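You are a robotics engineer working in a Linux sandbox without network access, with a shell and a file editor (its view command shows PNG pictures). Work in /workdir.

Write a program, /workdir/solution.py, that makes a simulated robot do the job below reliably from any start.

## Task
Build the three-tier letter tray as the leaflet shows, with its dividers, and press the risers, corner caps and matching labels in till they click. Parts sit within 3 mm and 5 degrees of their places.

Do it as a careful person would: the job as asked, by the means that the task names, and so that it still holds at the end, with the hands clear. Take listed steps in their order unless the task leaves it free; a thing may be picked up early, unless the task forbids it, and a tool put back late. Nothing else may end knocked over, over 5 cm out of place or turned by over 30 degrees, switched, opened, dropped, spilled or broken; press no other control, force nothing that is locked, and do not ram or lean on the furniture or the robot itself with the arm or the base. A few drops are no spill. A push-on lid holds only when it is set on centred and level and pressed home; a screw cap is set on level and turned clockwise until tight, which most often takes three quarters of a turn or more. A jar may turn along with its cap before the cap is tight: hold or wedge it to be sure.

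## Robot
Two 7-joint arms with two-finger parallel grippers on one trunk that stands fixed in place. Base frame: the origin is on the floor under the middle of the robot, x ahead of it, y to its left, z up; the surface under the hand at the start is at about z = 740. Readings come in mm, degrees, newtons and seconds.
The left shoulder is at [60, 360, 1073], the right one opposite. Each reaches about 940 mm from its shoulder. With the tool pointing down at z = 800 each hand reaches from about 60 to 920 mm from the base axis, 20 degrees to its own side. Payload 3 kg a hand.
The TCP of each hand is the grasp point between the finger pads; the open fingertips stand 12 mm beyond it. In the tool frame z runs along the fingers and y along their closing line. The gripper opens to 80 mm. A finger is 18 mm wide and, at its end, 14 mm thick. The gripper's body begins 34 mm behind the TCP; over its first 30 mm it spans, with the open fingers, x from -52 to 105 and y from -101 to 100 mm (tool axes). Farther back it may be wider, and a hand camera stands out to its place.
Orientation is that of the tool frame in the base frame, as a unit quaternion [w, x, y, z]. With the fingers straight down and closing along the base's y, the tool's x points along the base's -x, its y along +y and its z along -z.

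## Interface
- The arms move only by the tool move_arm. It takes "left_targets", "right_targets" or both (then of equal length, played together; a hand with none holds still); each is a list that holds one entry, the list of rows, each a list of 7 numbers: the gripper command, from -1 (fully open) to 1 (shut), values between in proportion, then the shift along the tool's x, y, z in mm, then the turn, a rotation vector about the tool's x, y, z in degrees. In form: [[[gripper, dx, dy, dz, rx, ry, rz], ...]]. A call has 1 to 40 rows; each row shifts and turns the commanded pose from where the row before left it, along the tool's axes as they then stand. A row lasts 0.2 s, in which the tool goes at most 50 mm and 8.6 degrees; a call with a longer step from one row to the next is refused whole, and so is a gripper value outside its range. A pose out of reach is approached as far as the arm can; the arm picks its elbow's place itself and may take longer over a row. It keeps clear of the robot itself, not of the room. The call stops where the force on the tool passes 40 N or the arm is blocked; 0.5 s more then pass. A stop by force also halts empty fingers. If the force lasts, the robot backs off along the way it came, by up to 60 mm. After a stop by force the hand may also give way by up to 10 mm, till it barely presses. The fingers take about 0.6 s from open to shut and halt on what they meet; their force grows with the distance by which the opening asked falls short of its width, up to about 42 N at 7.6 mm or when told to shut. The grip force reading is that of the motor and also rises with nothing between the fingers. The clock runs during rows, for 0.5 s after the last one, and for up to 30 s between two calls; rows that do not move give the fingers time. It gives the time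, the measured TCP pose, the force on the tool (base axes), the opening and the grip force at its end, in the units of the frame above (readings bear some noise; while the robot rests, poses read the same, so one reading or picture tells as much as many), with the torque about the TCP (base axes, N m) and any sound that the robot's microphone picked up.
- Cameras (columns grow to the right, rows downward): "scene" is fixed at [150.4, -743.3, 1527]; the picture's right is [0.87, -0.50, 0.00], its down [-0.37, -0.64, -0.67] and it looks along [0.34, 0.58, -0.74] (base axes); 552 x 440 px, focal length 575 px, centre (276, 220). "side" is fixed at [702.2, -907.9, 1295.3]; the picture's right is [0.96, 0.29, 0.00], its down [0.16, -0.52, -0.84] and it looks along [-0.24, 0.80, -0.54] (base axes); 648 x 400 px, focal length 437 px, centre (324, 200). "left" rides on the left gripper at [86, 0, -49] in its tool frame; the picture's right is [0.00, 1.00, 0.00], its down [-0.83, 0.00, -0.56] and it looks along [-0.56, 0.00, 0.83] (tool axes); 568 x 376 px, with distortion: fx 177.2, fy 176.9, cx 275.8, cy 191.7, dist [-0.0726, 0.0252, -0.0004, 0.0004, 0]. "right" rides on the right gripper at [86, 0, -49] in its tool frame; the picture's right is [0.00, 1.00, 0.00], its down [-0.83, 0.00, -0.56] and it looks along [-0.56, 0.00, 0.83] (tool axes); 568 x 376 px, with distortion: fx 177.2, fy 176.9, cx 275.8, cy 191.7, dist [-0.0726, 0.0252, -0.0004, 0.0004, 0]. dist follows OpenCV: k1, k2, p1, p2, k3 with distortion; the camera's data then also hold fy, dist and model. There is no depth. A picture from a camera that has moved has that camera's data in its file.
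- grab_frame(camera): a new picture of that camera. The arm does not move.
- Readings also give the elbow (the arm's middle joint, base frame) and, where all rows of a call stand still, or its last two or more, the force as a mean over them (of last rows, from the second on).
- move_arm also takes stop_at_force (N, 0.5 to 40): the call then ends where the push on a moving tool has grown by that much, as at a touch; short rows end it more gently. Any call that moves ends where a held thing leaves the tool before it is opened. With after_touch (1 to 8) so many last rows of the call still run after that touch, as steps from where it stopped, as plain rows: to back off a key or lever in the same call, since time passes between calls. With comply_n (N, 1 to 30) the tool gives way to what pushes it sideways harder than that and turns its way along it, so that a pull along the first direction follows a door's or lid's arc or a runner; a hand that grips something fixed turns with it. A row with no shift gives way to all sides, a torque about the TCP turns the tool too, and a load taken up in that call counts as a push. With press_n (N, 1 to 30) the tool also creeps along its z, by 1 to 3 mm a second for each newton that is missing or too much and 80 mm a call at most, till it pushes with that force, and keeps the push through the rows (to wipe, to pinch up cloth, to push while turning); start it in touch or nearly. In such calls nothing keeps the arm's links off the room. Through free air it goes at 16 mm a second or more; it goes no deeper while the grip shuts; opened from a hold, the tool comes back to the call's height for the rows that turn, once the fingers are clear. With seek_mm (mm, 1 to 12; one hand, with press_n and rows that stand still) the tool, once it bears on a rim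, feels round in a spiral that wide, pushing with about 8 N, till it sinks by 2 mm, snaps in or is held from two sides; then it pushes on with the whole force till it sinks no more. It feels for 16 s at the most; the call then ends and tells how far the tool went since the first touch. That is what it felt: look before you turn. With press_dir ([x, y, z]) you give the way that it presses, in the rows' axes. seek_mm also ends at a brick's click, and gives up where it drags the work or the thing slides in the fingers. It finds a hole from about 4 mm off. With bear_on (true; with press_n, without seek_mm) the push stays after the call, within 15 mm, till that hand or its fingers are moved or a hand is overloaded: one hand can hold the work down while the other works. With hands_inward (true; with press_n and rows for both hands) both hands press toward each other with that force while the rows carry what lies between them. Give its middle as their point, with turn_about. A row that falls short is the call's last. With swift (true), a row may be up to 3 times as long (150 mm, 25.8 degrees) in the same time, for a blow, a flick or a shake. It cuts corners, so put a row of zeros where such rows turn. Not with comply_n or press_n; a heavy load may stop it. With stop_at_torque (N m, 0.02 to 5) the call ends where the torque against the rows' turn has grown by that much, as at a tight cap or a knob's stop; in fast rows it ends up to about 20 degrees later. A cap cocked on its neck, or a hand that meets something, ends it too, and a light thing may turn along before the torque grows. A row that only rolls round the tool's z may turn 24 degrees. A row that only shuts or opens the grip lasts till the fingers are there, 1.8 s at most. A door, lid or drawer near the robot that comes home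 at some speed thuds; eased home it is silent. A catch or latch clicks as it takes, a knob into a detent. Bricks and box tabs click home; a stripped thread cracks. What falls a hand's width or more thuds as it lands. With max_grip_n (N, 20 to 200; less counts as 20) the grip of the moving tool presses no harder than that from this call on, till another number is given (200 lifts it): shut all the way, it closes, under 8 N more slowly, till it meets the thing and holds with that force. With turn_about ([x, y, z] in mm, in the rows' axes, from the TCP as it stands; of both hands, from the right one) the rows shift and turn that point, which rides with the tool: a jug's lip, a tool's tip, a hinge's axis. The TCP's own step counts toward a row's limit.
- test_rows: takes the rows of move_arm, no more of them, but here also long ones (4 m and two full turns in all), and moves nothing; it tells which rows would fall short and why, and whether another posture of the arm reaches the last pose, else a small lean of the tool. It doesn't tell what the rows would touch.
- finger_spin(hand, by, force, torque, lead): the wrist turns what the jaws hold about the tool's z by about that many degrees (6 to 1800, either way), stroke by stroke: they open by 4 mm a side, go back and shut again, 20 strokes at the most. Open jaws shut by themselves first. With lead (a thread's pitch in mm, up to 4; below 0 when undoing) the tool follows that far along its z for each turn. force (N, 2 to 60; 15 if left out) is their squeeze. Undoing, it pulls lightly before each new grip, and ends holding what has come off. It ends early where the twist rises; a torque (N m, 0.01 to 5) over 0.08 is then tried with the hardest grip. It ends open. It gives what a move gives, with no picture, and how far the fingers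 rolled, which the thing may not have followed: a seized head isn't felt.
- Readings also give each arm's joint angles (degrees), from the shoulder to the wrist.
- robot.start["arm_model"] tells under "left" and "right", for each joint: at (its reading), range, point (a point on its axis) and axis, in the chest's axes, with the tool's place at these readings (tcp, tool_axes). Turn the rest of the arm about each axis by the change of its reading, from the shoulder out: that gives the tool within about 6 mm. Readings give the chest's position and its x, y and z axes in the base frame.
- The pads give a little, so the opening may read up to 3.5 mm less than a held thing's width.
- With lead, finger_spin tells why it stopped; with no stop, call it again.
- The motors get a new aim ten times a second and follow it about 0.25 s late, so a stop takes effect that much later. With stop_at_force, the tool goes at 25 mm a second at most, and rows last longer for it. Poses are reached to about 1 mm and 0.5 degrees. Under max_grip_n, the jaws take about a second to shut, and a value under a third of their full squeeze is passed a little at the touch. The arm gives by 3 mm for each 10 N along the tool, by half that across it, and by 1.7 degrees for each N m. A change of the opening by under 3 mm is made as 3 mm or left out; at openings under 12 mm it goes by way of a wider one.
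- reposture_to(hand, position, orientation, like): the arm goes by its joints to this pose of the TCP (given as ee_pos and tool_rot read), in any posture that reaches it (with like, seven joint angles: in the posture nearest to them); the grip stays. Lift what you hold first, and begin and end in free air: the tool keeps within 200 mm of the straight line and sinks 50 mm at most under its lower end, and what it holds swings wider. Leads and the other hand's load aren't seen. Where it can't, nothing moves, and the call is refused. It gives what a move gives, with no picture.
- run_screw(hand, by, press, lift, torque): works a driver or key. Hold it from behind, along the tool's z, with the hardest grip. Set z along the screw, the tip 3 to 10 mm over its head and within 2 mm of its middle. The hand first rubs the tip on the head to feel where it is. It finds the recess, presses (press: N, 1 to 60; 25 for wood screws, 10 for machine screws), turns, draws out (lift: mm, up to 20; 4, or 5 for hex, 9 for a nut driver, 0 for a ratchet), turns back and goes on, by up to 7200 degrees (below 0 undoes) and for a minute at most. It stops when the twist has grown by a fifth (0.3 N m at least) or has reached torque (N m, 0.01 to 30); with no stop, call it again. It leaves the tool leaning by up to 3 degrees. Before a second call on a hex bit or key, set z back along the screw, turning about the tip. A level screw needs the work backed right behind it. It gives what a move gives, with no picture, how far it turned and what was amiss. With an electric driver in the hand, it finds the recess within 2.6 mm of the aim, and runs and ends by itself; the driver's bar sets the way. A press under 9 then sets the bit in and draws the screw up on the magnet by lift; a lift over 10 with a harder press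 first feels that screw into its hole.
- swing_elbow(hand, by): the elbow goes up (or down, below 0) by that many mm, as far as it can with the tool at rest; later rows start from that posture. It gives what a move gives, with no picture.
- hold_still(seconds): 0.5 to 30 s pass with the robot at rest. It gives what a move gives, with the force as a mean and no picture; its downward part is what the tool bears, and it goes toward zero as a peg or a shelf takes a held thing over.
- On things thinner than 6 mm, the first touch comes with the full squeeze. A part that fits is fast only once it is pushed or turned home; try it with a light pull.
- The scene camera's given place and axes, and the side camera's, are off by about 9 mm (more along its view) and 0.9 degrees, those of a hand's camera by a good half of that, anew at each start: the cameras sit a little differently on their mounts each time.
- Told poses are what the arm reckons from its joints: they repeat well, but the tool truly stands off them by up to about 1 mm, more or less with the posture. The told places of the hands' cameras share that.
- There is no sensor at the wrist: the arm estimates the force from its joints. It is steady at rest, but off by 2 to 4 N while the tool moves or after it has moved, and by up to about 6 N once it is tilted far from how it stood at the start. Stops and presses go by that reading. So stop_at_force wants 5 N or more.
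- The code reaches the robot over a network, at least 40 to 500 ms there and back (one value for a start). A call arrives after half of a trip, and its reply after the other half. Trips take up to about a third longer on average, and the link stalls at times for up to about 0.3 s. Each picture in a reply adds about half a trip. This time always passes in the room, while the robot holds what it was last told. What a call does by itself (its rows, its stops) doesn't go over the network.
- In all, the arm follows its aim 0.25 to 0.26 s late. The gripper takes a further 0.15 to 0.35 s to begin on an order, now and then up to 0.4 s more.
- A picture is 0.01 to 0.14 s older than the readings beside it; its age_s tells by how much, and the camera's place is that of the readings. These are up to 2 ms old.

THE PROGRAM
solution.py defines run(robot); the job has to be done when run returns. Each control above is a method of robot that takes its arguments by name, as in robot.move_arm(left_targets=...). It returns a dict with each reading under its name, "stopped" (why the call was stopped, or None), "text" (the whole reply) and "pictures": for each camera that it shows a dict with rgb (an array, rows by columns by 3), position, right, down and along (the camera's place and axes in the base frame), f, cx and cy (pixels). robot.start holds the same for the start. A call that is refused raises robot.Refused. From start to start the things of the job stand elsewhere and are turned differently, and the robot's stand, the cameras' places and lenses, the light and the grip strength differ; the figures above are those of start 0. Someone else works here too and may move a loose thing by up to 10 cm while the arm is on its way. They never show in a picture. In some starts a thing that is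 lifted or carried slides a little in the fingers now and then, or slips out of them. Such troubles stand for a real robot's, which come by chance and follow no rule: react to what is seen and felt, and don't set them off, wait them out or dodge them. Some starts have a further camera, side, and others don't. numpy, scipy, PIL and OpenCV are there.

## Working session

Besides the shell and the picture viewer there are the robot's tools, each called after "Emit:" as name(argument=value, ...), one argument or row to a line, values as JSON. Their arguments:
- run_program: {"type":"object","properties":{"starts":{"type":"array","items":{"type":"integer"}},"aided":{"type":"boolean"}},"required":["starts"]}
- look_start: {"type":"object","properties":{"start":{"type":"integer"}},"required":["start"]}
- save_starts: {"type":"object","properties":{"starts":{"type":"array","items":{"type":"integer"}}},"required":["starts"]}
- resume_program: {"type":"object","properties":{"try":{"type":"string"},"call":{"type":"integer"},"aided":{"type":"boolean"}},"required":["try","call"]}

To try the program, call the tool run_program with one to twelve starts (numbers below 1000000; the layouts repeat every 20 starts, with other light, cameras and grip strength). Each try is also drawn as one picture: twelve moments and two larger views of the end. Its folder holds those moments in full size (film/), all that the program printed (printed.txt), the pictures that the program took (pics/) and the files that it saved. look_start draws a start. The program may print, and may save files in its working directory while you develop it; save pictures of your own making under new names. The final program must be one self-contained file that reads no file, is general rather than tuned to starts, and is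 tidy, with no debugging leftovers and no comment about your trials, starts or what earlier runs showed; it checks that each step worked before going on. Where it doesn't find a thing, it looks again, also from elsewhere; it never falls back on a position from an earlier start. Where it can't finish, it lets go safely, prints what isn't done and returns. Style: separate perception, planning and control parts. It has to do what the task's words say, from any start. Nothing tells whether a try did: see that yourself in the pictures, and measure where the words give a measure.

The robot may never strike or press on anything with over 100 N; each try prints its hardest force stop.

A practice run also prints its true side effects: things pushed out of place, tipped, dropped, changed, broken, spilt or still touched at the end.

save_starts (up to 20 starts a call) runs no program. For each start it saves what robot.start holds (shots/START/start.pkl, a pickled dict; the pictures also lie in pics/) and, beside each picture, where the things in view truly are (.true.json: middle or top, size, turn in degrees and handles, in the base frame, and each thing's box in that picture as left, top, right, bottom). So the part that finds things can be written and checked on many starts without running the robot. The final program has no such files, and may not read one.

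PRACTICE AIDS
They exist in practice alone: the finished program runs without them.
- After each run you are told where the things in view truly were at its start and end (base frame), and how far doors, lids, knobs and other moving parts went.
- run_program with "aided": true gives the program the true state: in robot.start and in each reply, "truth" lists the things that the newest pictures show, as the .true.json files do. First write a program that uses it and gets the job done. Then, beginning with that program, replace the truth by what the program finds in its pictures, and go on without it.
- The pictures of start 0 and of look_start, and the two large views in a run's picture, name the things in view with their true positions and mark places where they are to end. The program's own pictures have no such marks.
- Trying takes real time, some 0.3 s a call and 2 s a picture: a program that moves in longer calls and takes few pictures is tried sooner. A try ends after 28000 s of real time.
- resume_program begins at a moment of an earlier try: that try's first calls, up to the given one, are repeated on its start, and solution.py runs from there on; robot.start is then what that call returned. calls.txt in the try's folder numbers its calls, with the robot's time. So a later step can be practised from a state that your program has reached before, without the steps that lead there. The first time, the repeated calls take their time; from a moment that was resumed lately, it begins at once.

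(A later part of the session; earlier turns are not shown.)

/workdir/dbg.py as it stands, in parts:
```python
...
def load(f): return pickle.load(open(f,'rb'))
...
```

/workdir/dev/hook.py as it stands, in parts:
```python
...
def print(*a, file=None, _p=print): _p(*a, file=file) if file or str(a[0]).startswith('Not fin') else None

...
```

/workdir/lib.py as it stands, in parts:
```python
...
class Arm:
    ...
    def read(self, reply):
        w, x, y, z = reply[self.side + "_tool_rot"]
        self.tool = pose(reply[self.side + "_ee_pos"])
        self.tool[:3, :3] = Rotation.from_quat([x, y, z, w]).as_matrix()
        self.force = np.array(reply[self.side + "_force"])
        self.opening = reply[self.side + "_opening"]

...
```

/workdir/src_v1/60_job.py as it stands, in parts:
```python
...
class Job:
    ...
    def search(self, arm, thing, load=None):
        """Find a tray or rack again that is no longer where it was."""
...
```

View /workdir/v/a.png

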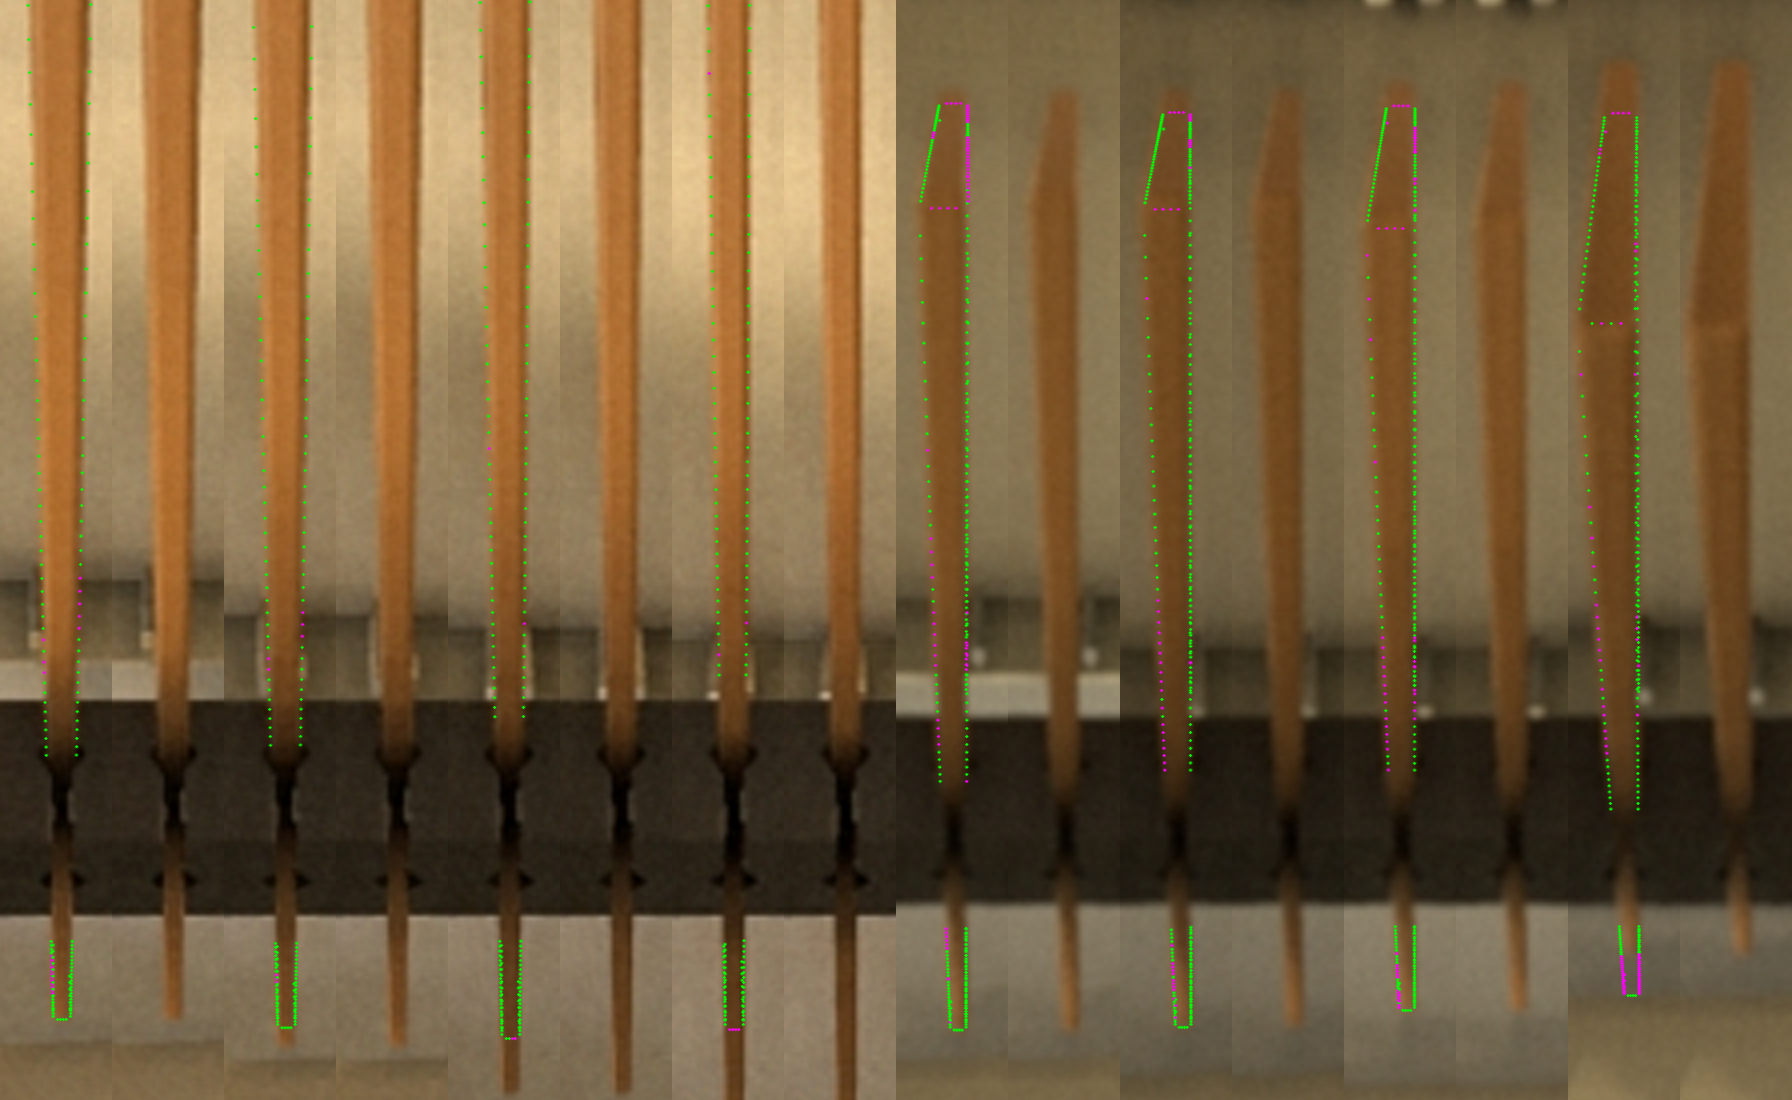

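```bash
cd /workdir && sed -n 1,148p src/10_geometry.py | grep -v "^$" | head -140; cat > t101.py <<'E'
from dbg import *
import re,glob
data=[]
for d in sorted(glob.glob('runs/03[1-5]_*')):
    log=open(d+'/log.txt').read()
    for blk in log.split('PICK ')[1:]:
        if not blk.startswith('divider'): continue
        seq=[]
        for m in re.finditer(r'\[(\d+)\]\s+held divider',blk):
            c=int(m[1]); r=load(f'{d}/v{c:04d}.pkl')
            if r['by'][-2]!='look_at_seat' or not r['truth']: continue
            t=re.search(r'touch \[(.*?)\] -> \[(.*?)\]',blk[m.end():])
            seq.append((d,c,r,float(t[2].split()[2]) if t else None))
        if seq: data.append(seq)
pickle.dump(data,open('div.pkl','wb')); print(len(data),sum(map(len,data)))
E
python t101.py
```

```text
# ======================================================================== geometry
UP = np.array([0.0, 0.0, 1.0])
SELF = np.eye(4)
TABLE_Z = 740.0
def pose(xyz=(0, 0, 0), yaw=0.0):
    c, s = np.cos(np.radians(yaw)), np.sin(np.radians(yaw))
    return np.array([[c, -s, 0, xyz[0]], [s, c, 0, xyz[1]], [0, 0, 1, xyz[2]], [0, 0, 0, 1]])
def pitched(angle):
    return twist([0, 0, 0, 0, angle, 0])
def twist(vector):
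    """The pose with this shift (first three) and rotation vector (last three)."""
    matrix = np.eye(4)
    matrix[:3, :3] = Rotation.from_rotvec(np.asarray(vector[3:6], float), degrees=True).as_matrix()
    matrix[:3, 3] = vector[:3]
    return matrix
def untwist(matrix):
    return np.r_[matrix[:3, 3], Rotation.from_matrix(matrix[:3, :3]).as_rotvec(degrees=True)]
def inv(matrix):
    result = np.eye(4)
    result[:3, :3] = matrix[:3, :3].T
    result[:3, 3] = -matrix[:3, :3].T @ matrix[:3, 3]
    return result
def apply(matrix, points):
    return np.asarray(points, float) @ matrix[:3, :3].T + matrix[:3, 3]
def shifted(matrix, offset):
    return pose(offset) @ matrix
def raised(matrix, height):
    return shifted(matrix, height * UP)
def nudged(matrix, vector):
    """Shift a pose and turn it about its own origin, both in the outer axes."""
    result = matrix.copy()
    result[:3, :3] = twist(vector)[:3, :3] @ matrix[:3, :3]
    result[:3, 3] += vector[:3]
    return result
def difference(a, b):
    """The vector that nudges pose b onto pose a."""
    turn = Rotation.from_matrix(a[:3, :3] @ b[:3, :3].T).as_rotvec(degrees=True)
    return np.r_[a[:3, 3] - b[:3, 3], turn]
def wrap(angle):
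    return (angle + 180.0) % 360.0 - 180.0
def yaw_of(matrix):
    return np.degrees(np.arctan2(matrix[1, 0], matrix[0, 0]))
def at_height(matrix, z):
    return raised(matrix, z - matrix[2, 3])
def tilt_of(matrix):
    return np.degrees(np.arccos(np.clip(matrix[2, 2], -1, 1)))
def levelled(matrix, z):
    return pose((*matrix[:2, 3], z), yaw_of(matrix))
def tool_pose(xyz, yaw=0.0, pitch=0.0):
    """A tool that points down. At yaw 0 its camera is on the robot's side; pitch raises the camera."""
    return pose(xyz, yaw) @ pitched(pitch + 180)
def heading(tool):
    """The yaw that a tool would have if it were tipped straight down."""
    return np.degrees(np.arctan2(-tool[1, 0] - tool[0, 1], tool[1, 1] - tool[0, 0]))
def lean(tool):
    """The rotation vector by which a tool is tipped from pointing straight down."""
    axis = np.array([tool[1, 2], -tool[0, 2], 0.0])
    return axis / (norm(axis) + 1e-9) * np.degrees(np.arctan2(norm(axis), -tool[2, 2]))
def norm(vectors):
    return np.linalg.norm(vectors, axis=-1)
class Edges:
    """Sample points on edges, with their tangents.
    dark points to the side known to be darker (or is zero), twin leads to a close parallel
    edge (or is zero), and weight says how far the edge is to be trusted.
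    """
    FIELDS = ("point", "tangent", "dark", "twin", "weight")
    def __init__(self, point, tangent, dark=(0, 0, 0), twin=(0, 0, 0), weight=1.0):
        self.point = np.asarray(point, float).reshape(-1, 3)
        self.tangent, self.dark, self.twin = (
            np.broadcast_to(np.asarray(v, float), self.point.shape) for v in (tangent, dark, twin))
        self.weight = np.broadcast_to(np.asarray(weight, float), len(self.point))
    @staticmethod
    def join(parts):
        return Edges(*(np.concatenate([getattr(p, name) for p in parts]) for name in Edges.FIELDS))
    @staticmethod
    def line(a, b, step=1.5, **kind):
        a, b = np.array(a, float), np.array(b, float)
        count = max(2, int(norm(b - a) / step))
        return Edges(a + (b - a) * ((np.arange(count) + 0.5) / count)[:, None], (b - a) / count, **kind)
    @staticmethod
    def ring(centre, radius, span=(0, 360), hole=False, step=1.0, **kind):
        arc = np.radians(span[1] - span[0])
        count = max(2, int(np.ceil(arc * radius / step)))
        angle = np.radians(span[0]) + arc * (np.arange(count) + 0.5) / count
        out = np.c_[np.cos(angle), np.sin(angle), np.zeros(count)]
        return Edges(np.array(centre) + radius * out, np.cross(UP, out) * arc * radius / count,
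                     dark=-out * hole, **kind)
    def moved(self, matrix):
        turn = matrix[:3, :3].T
        return Edges(apply(matrix, self.point), self.tangent @ turn, self.dark @ turn,
                     self.twin @ turn, self.weight)
    def only(self, keep):
        return Edges(*(getattr(self, name)[keep] for name in Edges.FIELDS))
class Shape:
    """A rigid thing made of boxes and upright cones, with the edges that show in a picture."""
103 152
```

```bash
cd /workdir && wc -l src/*.py && ls runs | tail -5 && cat t99.py && cat t100.py && cat t101.py
```

```text
    35 src/00_head.py
   420 src/10_geometry.py
   362 src/20_vision.py
   552 src/30_scene.py
   453 src/40_planning.py
   164 src/50_control.py
   184 src/55_lookout.py
   350 src/60_job.py
  2520 total
035_start476
035_start477
035_start478
035_start479
035_start480
from dbg import *
import re,sys
for d,a,b in (('runs/035_start478',560,712),('runs/034_start463',660,846)):
    log=open(d+'/log.txt').read()
    for c in [int(x) for x in re.findall(r'\[(\d+)\]\s+held divider',log) if a<int(x)<b]:
        r=load(f'{d}/v{c:04d}.pkl'); sc=scene_of(r['scene']); v=V(r)
        part=min(sc.all('divider'),key=lambda p:norm(p.middle-v.tool[:3,3]))
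        class A: pose=v.tool
        part.attach(A); refit_held(sc,part,v)
        t=min((x for x in r['truth'] if 'divider' in x['name']),key=lambda x:norm(x['centre']-part.middle))
        ex=part.pose[:3,0]*np.sign(part.local[0,0])
        print(c,'est-true',pose(yaw=heading(v.tool))[:3,:3].T@(part.middle-t['centre']),'est near-up',round(np.degrees(np.arcsin(ex[2])),1),'true tilt',t['tilt'],t['foot_top_z'],'true in tool',apply(inv(v.tool),t['centre']).round(1),'lean',round(norm(lean(v.tool))))
from dbg import *
import re,sys
ims=[]
for d,c in (('runs/035_start478',567),('runs/035_start478',581),('runs/035_start478',601),('runs/035_start478',658),('runs/034_start463',663),('runs/034_start463',677),('runs/034_start463',686),('runs/034_start463',750)):
    r=load(f'{d}/v{c:04d}.pkl'); sc=scene_of(r['scene']); v=V(r)
    part=min(sc.all('divider'),key=lambda p:norm(p.middle-v.tool[:3,3]))
    class A: pose=v.tool
    part.attach(A); refit_held(sc,part,v)
    m=match_group(v,[(DIVIDER,part.pose)],sc.apart_from(part),1.5)
    x=int(v.project(part.middle)[0])
    ims.append(draw(v,[m],4,(x-14,85,x+14,360))); ims.append(draw(v,[],4,(x-14,85,x+14,360)))
cv2.imwrite('v/a.png',np.hstack(ims))
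from dbg import *
import re,glob
data=[]
for d in sorted(glob.glob('runs/03[1-5]_*')):
    log=open(d+'/log.txt').read()
    for blk in log.split('PICK ')[1:]:
        if not blk.startswith('divider'): continue
        seq=[]
        for m in re.finditer(r'\[(\d+)\]\s+held divider',blk):
            c=int(m[1]); r=load(f'{d}/v{c:04d}.pkl')
            if r['by'][-2]!='look_at_seat' or not r['truth']: continue
            t=re.search(r'touch \[(.*?)\] -> \[(.*?)\]',blk[m.end():])
            seq.append((d,c,r,float(t[2].split()[2]) if t else None))
        if seq: data.append(seq)
pickle.dump(data,open('div.pkl','wb')); print(len(data),sum(map(len,data)))
```

```bash
cd /workdir && cat src/20_vision.py
```

```text
# ====================================================================== perception

NOMINAL_MOUNT = np.array([[0, -0.8268, -0.5625, 86.0], [1, 0, 0, 0], [0, -0.5625, 0.8268, -48.3], [0, 0, 0, 1]])
DIRECTIONS = np.radians(np.arange(8) * 22.5)
# Ways in which an edge may run in space; the level ones come first.
WAYS = np.array([(pose(yaw=yaw) @ pitched(rise))[:3, 0] for rise, step in ((0, 22.5), (30, 30), (60, 60), (90, 360))
                 for yaw in np.arange(0, 360 if rise else 180, step)])
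COARSE, FINE = (8, 6, 4, 3, 2, 1.5, 1.5), (3, 2, 1.5, 1.5)


class View:
    """One picture of a hand's camera, taken with the TCP at position. mount is where the camera really sits on the tool."""

    def __init__(self, picture, position, opening, mount=NOMINAL_MOUNT):
        axes = np.c_[picture["right"], picture["down"], picture["along"]]
        self.tool = pose(position)
        self.tool[:3, :3] = Rotation.from_matrix(axes @ NOMINAL_MOUNT[:3, :3].T).as_matrix()
        self.mount, self.fingers = mount, fingers(round(opening, 1))
        self.image = np.asarray(picture["rgb"], np.float32)
        self.focal = np.array([picture["f"], picture.get("fy", picture["f"])])
        self.centre = np.array([picture["cx"], picture["cy"]]) - 0.5
        self.lens = np.array(picture.get("dist", np.zeros(5)), float)
        self.blank = np.zeros(self.image.shape[:2], bool)

    @property
    def camera(self):
        return self.tool @ self.mount

    def project(self, points):
        local = apply(inv(self.camera), points)
        depth = np.maximum(local[..., 2], 0.3 * norm(local[..., :2]) + 1e-6)
        x, y = local[..., 0] / depth, local[..., 1] / depth
        k1, k2, p1, p2, k3 = self.lens
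        r2 = x * x + y * y
        scale = 1 + r2 * (k1 + r2 * (k2 + r2 * k3))
        return np.stack([x * scale + 2 * p1 * x * y + p2 * (r2 + 2 * x * x),
                         y * scale + p1 * (r2 + 2 * y * y) + 2 * p2 * x * y], -1) * self.focal + self.centre

    def on_level(self, pixels, z):
        """Where the rays of these pixels meet the height z."""
        if not len(pixels):
            return np.zeros((0, 3))
        flat = cv2.undistortPoints(((pixels - self.centre) / self.focal)[:, None], np.eye(3), self.lens)[:, 0]
        rays = np.c_[flat, np.ones(len(flat))] @ self.camera[:3, :3].T
        return self.camera[:3, 3] + rays * (z - self.camera[2, 3]) / np.minimum(rays[:, 2:], -1e-3)

    def sample(self, pixels):
        pixels = pixels.astype(np.float32)
        return cv2.remap(self.image, pixels[..., 0], pixels[..., 1], cv2.INTER_CUBIC, None, cv2.BORDER_REPLICATE)

    def colours(self, points):
        return self.sample(self.project(points)[None])[0]

    def sees(self, points, blockers=(), hand_margin=0.7):
        """Which points lie in the picture, behind neither the hand nor the (shape, pose, margin) given."""
        pixels, eye = self.project(points), self.camera[:3, 3]
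        seen = ((pixels > 3) & (pixels < np.array(self.image.shape[1::-1]) - 4)).all(1)
        seen[seen] = ~self.blank[tuple(np.rint(pixels[seen]).astype(int).T[::-1])]
        for shape, where, margin in [(PALM, self.tool, hand_margin), (self.fingers, self.tool, hand_margin), *blockers]:
            if seen.any():
                back = inv(where)
                seen[seen] = ~shape.hides(apply(back, eye), apply(back, points[seen]), margin)
        return seen

    def edginess(self):
        """For each of eight directions, how clearly an edge runs that way through each pixel (0 to 255)."""
        smooth = cv2.GaussianBlur(self.image, (0, 0), 0.6)
        dx, dy = (cv2.Sobel(smooth, -1, *order, scale=1 / 8) for order in ((1, 0), (0, 1)))
        xx, xy, yy = (dx * dx).sum(2), (dx * dy).sum(2), (dy * dy).sum(2)
        total = xx + yy + max(36.0, 12 * float(np.median(xx + yy)))
        return np.array([np.clip(255 * ((yy - xx) * np.cos(2 * a) - 2 * xy * np.sin(2 * a)) / total, 0, 255)
                         for a in DIRECTIONS], np.uint8)

    def without(self, placed_shapes):
        """A copy of this view that is blind to the hand and to the edges of these shapes."""
        rows, columns = self.image.shape[:2]
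        pixels = np.stack(np.meshgrid(np.arange(2.0, columns, 4), np.arange(2.0, rows, 4)), -1)
        boards = [(shape, where, 5) for shape, where in placed_shapes if shape is LEAFLET]
        hidden = ~self.sees(self.on_level(pixels.reshape(-1, 2), TABLE_Z), boards, hand_margin=1.5)
        blank = cv2.resize(hidden.reshape(pixels.shape[:2]).astype(np.uint8), (columns, rows))
        wires = np.vstack([apply(where, np.r_[shape.wires, shape.edges.point] if shape.edges else shape.wires)
                           for shape, where in placed_shapes])
        wires = wires[self.sees(wires, [(shape, where, -1) for shape, where in placed_shapes])]
        blank[tuple(np.rint(self.project(wires)).astype(int).T[::-1])] = 1
        other = copy.copy(self)
        other.blank = cv2.dilate(blank, np.ones((5, 5))) > 0
        other.edginess = self.edginess * ~other.blank
        return other

    def edge_grid(self, xs, ys, z, ways=WAYS[:8]):
        """The edginess of a level grid of points, for each of the ways in which an edge might run through them."""
        points = np.stack(np.meshgrid(xs, ys, [z], indexing="ij"), -1)[:, :, 0]
        pixels, sight = self.project(points), points - self.camera[:3, 3]
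        along_x, along_y = np.gradient(pixels, axis=(0, 1))
        along_z = (sight[..., :1] * along_x + sight[..., 1:2] * along_y) / np.maximum(-sight[..., 2:], 1)
        size = np.array(self.image.shape[1::-1])
        inside = ((pixels > 1) & (pixels < size - 2)).all(-1)
        grid = np.zeros((len(ways), *inside.shape), np.uint8)
        if inside.any():
            blur = np.ones([1 + 2 * int(np.percentile(norm(along_x[inside]), 80) / 2)] * 2, np.uint8)
            edginess = np.array([cv2.dilate(channel, blur) for channel in self.edginess])
            slopes = np.stack([along_x[inside], along_y[inside], along_z[inside]]).astype(np.float32)
            column, row = np.rint(pixels[inside]).astype(int).T
            grid[:, inside] = edginess[direction_of(np.tensordot(ways.astype(np.float32), slopes, 1)), row, column]
        return grid


def direction_of(vectors):
    return np.rint(np.arctan2(vectors[..., 1], vectors[..., 0]) / DIRECTIONS[1]).astype(int) % 8


class Match:
    """Model edges compared with a picture: how far across each lies the picture's nearest edge."""

    def __init__(self, view, edges, reach):
        self.point = edges.point
        self.pixel = view.project(edges.point)
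        slope = np.stack([view.project(edges.point + 0.05 * axis) - self.pixel for axis in np.eye(3)], -1) / 0.05
        along = np.einsum("nij,nj->ni", slope, edges.tangent)
        length = norm(along) + 1e-9
        self.normal = np.c_[along[:, 1], -along[:, 0]] / length[:, None]
        self.slope = np.einsum("ni,nij->nj", self.normal, slope)
        to_twin = (self.slope * edges.twin).sum(1)
        self.inward = np.sign(to_twin)
        blurred = np.where(norm(edges.twin) > 0, np.clip((np.abs(to_twin) - 1.5) / 2.5, 0.2, 1) ** 2, 1)
        self.share = edges.weight * np.minimum(length, 1.5)
        self.offset, self.contrast = self._search(view, np.sign((self.slope * edges.dark).sum(1)), reach)
        self.weight = self.share * self.contrast ** 2 / (self.contrast ** 2 + 15 ** 2) * (blurred if reach < 3.5 else 1)

    def _search(self, view, dark_side, reach):
        if not len(self.point):
            return np.zeros(0), np.zeros(0)
        steps = np.arange(-reach - 1.0, reach + 1.01, 0.5)
        line = self.pixel[:, None] + steps[:, None] * self.normal[:, None]
        sideways = self.normal[:, None, ::-1] * (-1, 1)
        profile = sum(view.sample(line + k * sideways) for k in (-0.8, 0, 0.8)) / 3
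        change = profile[:, 2:] - profile[:, :-2]
        strength, steps = norm(change), steps[1:-1]
        middle = strength[:, 1:-1]
        peak = (middle >= strength[:, 2:]) & (middle > strength[:, :-2])
        peak &= change[:, 1:-1].sum(2) * dark_side[:, None] <= 0
        merit = peak * np.sqrt(middle) * np.exp(-(steps[1:-1] / reach) ** 2)
        best, rows = merit.argmax(1) + 1, np.arange(len(merit))
        before, at, after = (strength[rows, best + k] for k in (-1, 0, 1))
        offset = steps[best] + 0.25 * (before - after) / np.minimum(before - 2 * at + after, -1e-6)
        found = merit.max(1) > 0
        return offset * found, at * found

    def jacobian(self, frame):
        """Pixels per mm and per degree of the model's motion, along and about the axes of frame."""
        slope = self.slope @ frame[:3, :3]
        return np.c_[slope, np.radians(np.cross(apply(inv(frame), self.point), slope))]

    @property
    def agreeing(self):
        return (self.share * (np.abs(self.offset) < 0.7) * np.clip(self.contrast / 8 - 0.5, 0, 1)).sum()


def solve_robustly(jacobian, offset, weight, reach, drift, spread):
    """The step that best explains the offsets, given how far each unknown has drifted and may spread."""
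    step, prior = np.zeros(len(spread)), 1 / np.asarray(spread, float) ** 2
    for _ in range(6):
        trust = weight / (1 + ((offset - jacobian @ step) / (0.3 * reach)) ** 2) / 0.5 ** 2
        information = jacobian.T @ (jacobian * trust[:, None]) + np.diag(prior)
        step = np.linalg.solve(information, jacobian.T @ (trust * offset) - prior * drift)
    return step


def own_edges(view, shape, where):
    """The edges of a shape that face a camera."""
    eye = apply(inv(where), view.camera[:3, 3])
    edges = shape.edges_from(eye)
    return edges.only(~shape.hides(eye, edges.point, -0.3)).moved(where)


def visible_edges(view, group, others):
    """The edges of the (shape, pose) pairs in group that neither they nor the others hide."""
    eye = view.camera[:3, 3]
    edges = Edges.join([shape.edges_from(apply(inv(where), eye)).moved(where) for shape, where in group])
    blockers = [(s, p, -0.3) for s, p in group] + [(s, p, 1.2) for s, p in others]
    return edges.only(view.sees(edges.point, blockers))


def match_group(view, group, others, reach):
    return Match(view, visible_edges(view, group, others), reach)


def match_pads(view, reach):
    return Match(view, view.fingers.edges.moved(view.tool), reach)


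class Fit:
    """The pose at which a rigid group of shapes best agrees with some views.

    members are (shape, pose in the group); spread is how far the guess may be off, along and
    about its own axes. Narrow faces may all look a little too wide or too thin, which is a
    seventh unknown. score is the share of the visible edges that the pictures confirm.
    """

    def __init__(self, members, guess, views, spread, reaches=FINE, others=()):
        self.pose = guess
        for reach in reaches:
            group = [(shape, self.pose @ local) for shape, local in members]
            matches = [match_group(view, group, others, reach) for view in views]
            self.pose = self.pose @ twist(solve_robustly(
                np.vstack([np.c_[m.jacobian(self.pose), m.inward] for m in matches]),
                np.concatenate([m.offset for m in matches]), np.concatenate([m.weight for m in matches]),
                reach, np.r_[untwist(inv(guess) @ self.pose), 0], np.r_[spread, 0.3]))
        self.support = sum(m.agreeing for m in matches)
        self.score = self.support / max(sum(m.share.sum() for m in matches), 1.0)
        self.merit = self.score * self.support / (self.support + 20)


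def sweep(templates, guess, reach, turn, cell, count):
    """Slide and turn level edges over the table; give the poses at which the pictures show them best.

    templates are (edges as they lie at guess, the views to look in).
    """
    steps = np.ceil(np.broadcast_to(reach, 2) / cell).astype(int)
    radius = max(norm(edges.point[:, :2] - guess[:2, 3]).max(initial=cell) for edges, _ in templates)
    yaws = np.linspace(-turn, turn, 1 + 2 * int(np.ceil(np.radians(turn) * radius / cell)))
    scores = np.zeros((len(yaws), *(2 * steps + 1)), np.float32)
    for edges, views in templates:
        heights = np.rint(edges.point[:, 2] / (3 * cell))
        for height in np.unique(heights):
            layer = edges.only(heights == height)
            turned = [layer.moved(nudged(guess, [0, 0, 0, 0, 0, yaw]) @ inv(guess)) for yaw in yaws]
            cells = np.rint((np.array([t.point[:, :2] for t in turned]) - guess[:2, 3]) / cell).astype(int)
            low, high = cells.min((0, 1)), cells.max((0, 1))
            xs, ys = (guess[k, 3] + cell * np.arange(low[k] - steps[k], high[k] + steps[k] + 1) for k in (0, 1))
            grid = np.max([view.edge_grid(xs, ys, layer.point[:, 2].mean()) for view in views], axis=0)
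            windows = np.lib.stride_tricks.sliding_window_view(grid, scores.shape[1:], axis=(1, 2))
            for score, t, (i, j) in zip(scores, turned, np.moveaxis(cells - low, 2, 1)):
                score += np.einsum("n,nij->ij", layer.weight.astype(np.float32), windows[direction_of(t.tangent), i, j])
    return [nudged(guess, [*((peak[1:] - steps) * cell), 0, 0, 0, yaws[peak[0]]])
            for peak in highest_peaks(scores, count)]


def tumble(shape, turns, views, middle, reach, heights, cell, count):
    """The poses at which the views best show a shape that is turned in one of these ways.

    Its middle is within reach of the given one, and its lowest point is between the two heights.
    """
    steps = np.ceil(np.r_[np.broadcast_to(reach, 2), np.ptp(heights) / 2] / cell).astype(int)
    poses = [resting(shape, turn, middle[:2], np.mean(heights)) for turn in turns]
    templates = []
    for where in poses:
        edges = Edges.join([shape.edges_from(apply(inv(where), view.camera[:3, 3])) for view in views[:2]])
        length = np.cumsum(norm(edges.tangent) * edges.weight)
        templates.append(edges.only(np.searchsorted(length, (np.arange(64) + 0.5) / 64 * length[-1])).moved(where))
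    cells = np.rint(np.array([edges.point for edges in templates]) / cell).astype(int)
    low, high = cells.min((0, 1)), cells.max((0, 1))
    xs, ys, zs = (cell * np.arange(low[k] - steps[k], high[k] + steps[k] + 1) for k in range(3))
    volume = np.array([np.sort([view.edge_grid(xs, ys, z, WAYS) for view in views], axis=0)[-3:].sum(0, np.uint16)
                       for z in zs]).transpose(1, 2, 3, 0).copy()
    windows = np.lib.stride_tricks.sliding_window_view(volume, 2 * steps + 1, axis=(1, 2, 3))
    (best, which), by_turn = np.zeros((2, *windows.shape[4:]), int), []
    for index, (edges, (i, j, k)) in enumerate(zip(templates, np.moveaxis(cells - low, 2, 1))):
        score = windows[np.abs(edges.tangent @ WAYS.T).argmax(1), i, j, k].sum(0, np.uint16)
        by_turn.append((score.max(), index, np.unravel_index(score.argmax(), score.shape)))
        which[score > best] = index
        best = np.maximum(best, score)
    by_place = [(which[tuple(peak)], peak) for peak in highest_peaks(best, count)]
    found = []
    for index, peak in by_place + [entry[1:] for entry in sorted(by_turn, reverse=True)]:
        where = shifted(poses[index], (peak - steps) * cell)
        if len(found) < 2 * count and all(mismatch(shape, where, other) > 3 * cell for other in found):
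            found.append(where)
    return found


def best_shifts(sightings, reach, cell, count=1):
    """The shifts at which the pictures show some edges best.

    sightings are (view, edges, frame); shifts and their reach go along the axes of each frame.
    """
    axes = [cell * np.arange(-np.ceil(r / cell), np.ceil(r / cell) + 1) for r in reach]
    shifts = np.stack(np.meshgrid(*axes, indexing="ij"), -1)
    scores = np.zeros(shifts.shape[:3])
    for view, edges, frame in sightings:
        edginess = np.array([cv2.blur(cv2.dilate(channel, np.ones((3, 3))), (3, 3)) for channel in view.edginess])
        directions = direction_of(view.project(edges.point + 0.1 * edges.tangent) - view.project(edges.point))
        for point, direction, weight in zip(edges.point, directions, edges.weight):
            pixels = np.rint(view.project(point + shifts @ frame[:3, :3].T)).astype(int)
            column, row = np.moveaxis(np.clip(pixels, 0, np.array(edginess.shape[:0:-1]) - 1), -1, 0)
            scores += weight * edginess[direction, row, column]
    return shifts[tuple(highest_peaks(scores, count).T)]


def highest_peaks(scores, count):
    peaks = np.argwhere(scores == maximum_filter(scores, 5, mode="nearest"))
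    return peaks[np.argsort(-scores[tuple(peaks.T)])[:count]]


def level_edges(edges, most):
    """At most so many of the edges that run level."""
    level = np.flatnonzero(np.abs(edges.tangent[:, 2]) < 0.2 * norm(edges.tangent))
    return edges.only(level[::1 + len(level) // most])


def locate(members, guess, views, reach, turn, spread, others=()):
    """The best fit of a group that stands within reach mm and turn degrees of the guess."""
    group = [(shape, guess @ local) for shape, local in members]
    templates = [(level_edges(visible_edges(view, group, others), 200), [view]) for view in views]
    distance = min(norm(view.camera[:3, 3] - e.point).min(initial=400) for (e, _), view in zip(templates, views))
    cell = max(distance / 130, reach / 12)
    unmoved = Fit(members, guess, views, spread, FINE, others)
    moved = max((Fit(members, g, views, spread, FINE, others) for g in sweep(templates, guess, reach, turn, cell, 4)),
                key=lambda fit: fit.merit)
    return moved if moved.merit > 1.08 * unmoved.merit else unmoved


def find_mount(views):
    """Where a camera roughly sits on its tool, from how its finger pads show."""
    pads = [(v, v.fingers.edges.only(slice(None, None, 3)).moved(v.tool), v.tool) for v in views]
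    shift = best_shifts(pads, (21, 18, 21), 1.5)[0]
    for view in views:
        view.mount = shifted(view.mount, -shift)
    return calibrate(views, [])


def calibrate(views, sightings):
    """Where a camera sits on its tool, from its own finger pads and from trays seen from several sides.

    sightings are (tray, its views). The trays' poses are refined along with the camera's.
    """
    guesses = [tray.pose for tray, _ in sightings]
    told = [view.tool for view in views]
    correction = views[0].mount @ inv(NOMINAL_MOUNT)
    count = 6 * (1 + len(sightings) + len(views))
    spread = np.r_[[5, 5, 5, 1, 1, 1], [20, 20, 3, 0.1, 0.1, 5] * len(sightings), ([0.3] * 3 + [0.06] * 3) * len(views)]
    for reach in (5, 4, 3, 2, 2, 1.5, 1.5, 1.5):
        blocks = []
        for view in views:
            match = match_pads(view, min(reach, 3))
            blocks.append((match, {0: -match.jacobian(view.tool)}))
        for index, (tray, tray_views) in enumerate(sightings):
            for view in tray_views:
                match = match_group(view, [(tray.shape, tray.pose)], (), reach)
                moved = -match.jacobian(view.tool)
                blocks.append((match, {0: moved, 1 + index: match.jacobian(tray.pose),
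                                       1 + len(sightings) + views.index(view): moved}))
        rows = []
        for match, columns in blocks:
            rows.append(np.zeros((len(match.offset), count)))
            for index, block in columns.items():
                rows[-1][:, 6 * index:6 * index + 6] = block
        drift = np.concatenate([untwist(correction)]
                               + [untwist(inv(g) @ tray.pose) for g, (tray, _) in zip(guesses, sightings)]
                               + [untwist(inv(t) @ view.tool) for t, view in zip(told, views)])
        step = solve_robustly(np.vstack(rows), np.concatenate([m.offset for m, _ in blocks]),
                              np.concatenate([m.weight for m, _ in blocks]), reach, drift, spread)
        steps = [twist(s) for s in step.reshape(-1, 6)]
        correction = steps[0] @ correction
        for (tray, _), move in zip(sightings, steps[1:]):
            tray.pose = tray.pose @ move
        for view, move in zip(views, steps[1 + len(sightings):]):
            view.tool, view.mount = view.tool @ move, correction @ NOMINAL_MOUNT
    return correction @ NOMINAL_MOUNT
```

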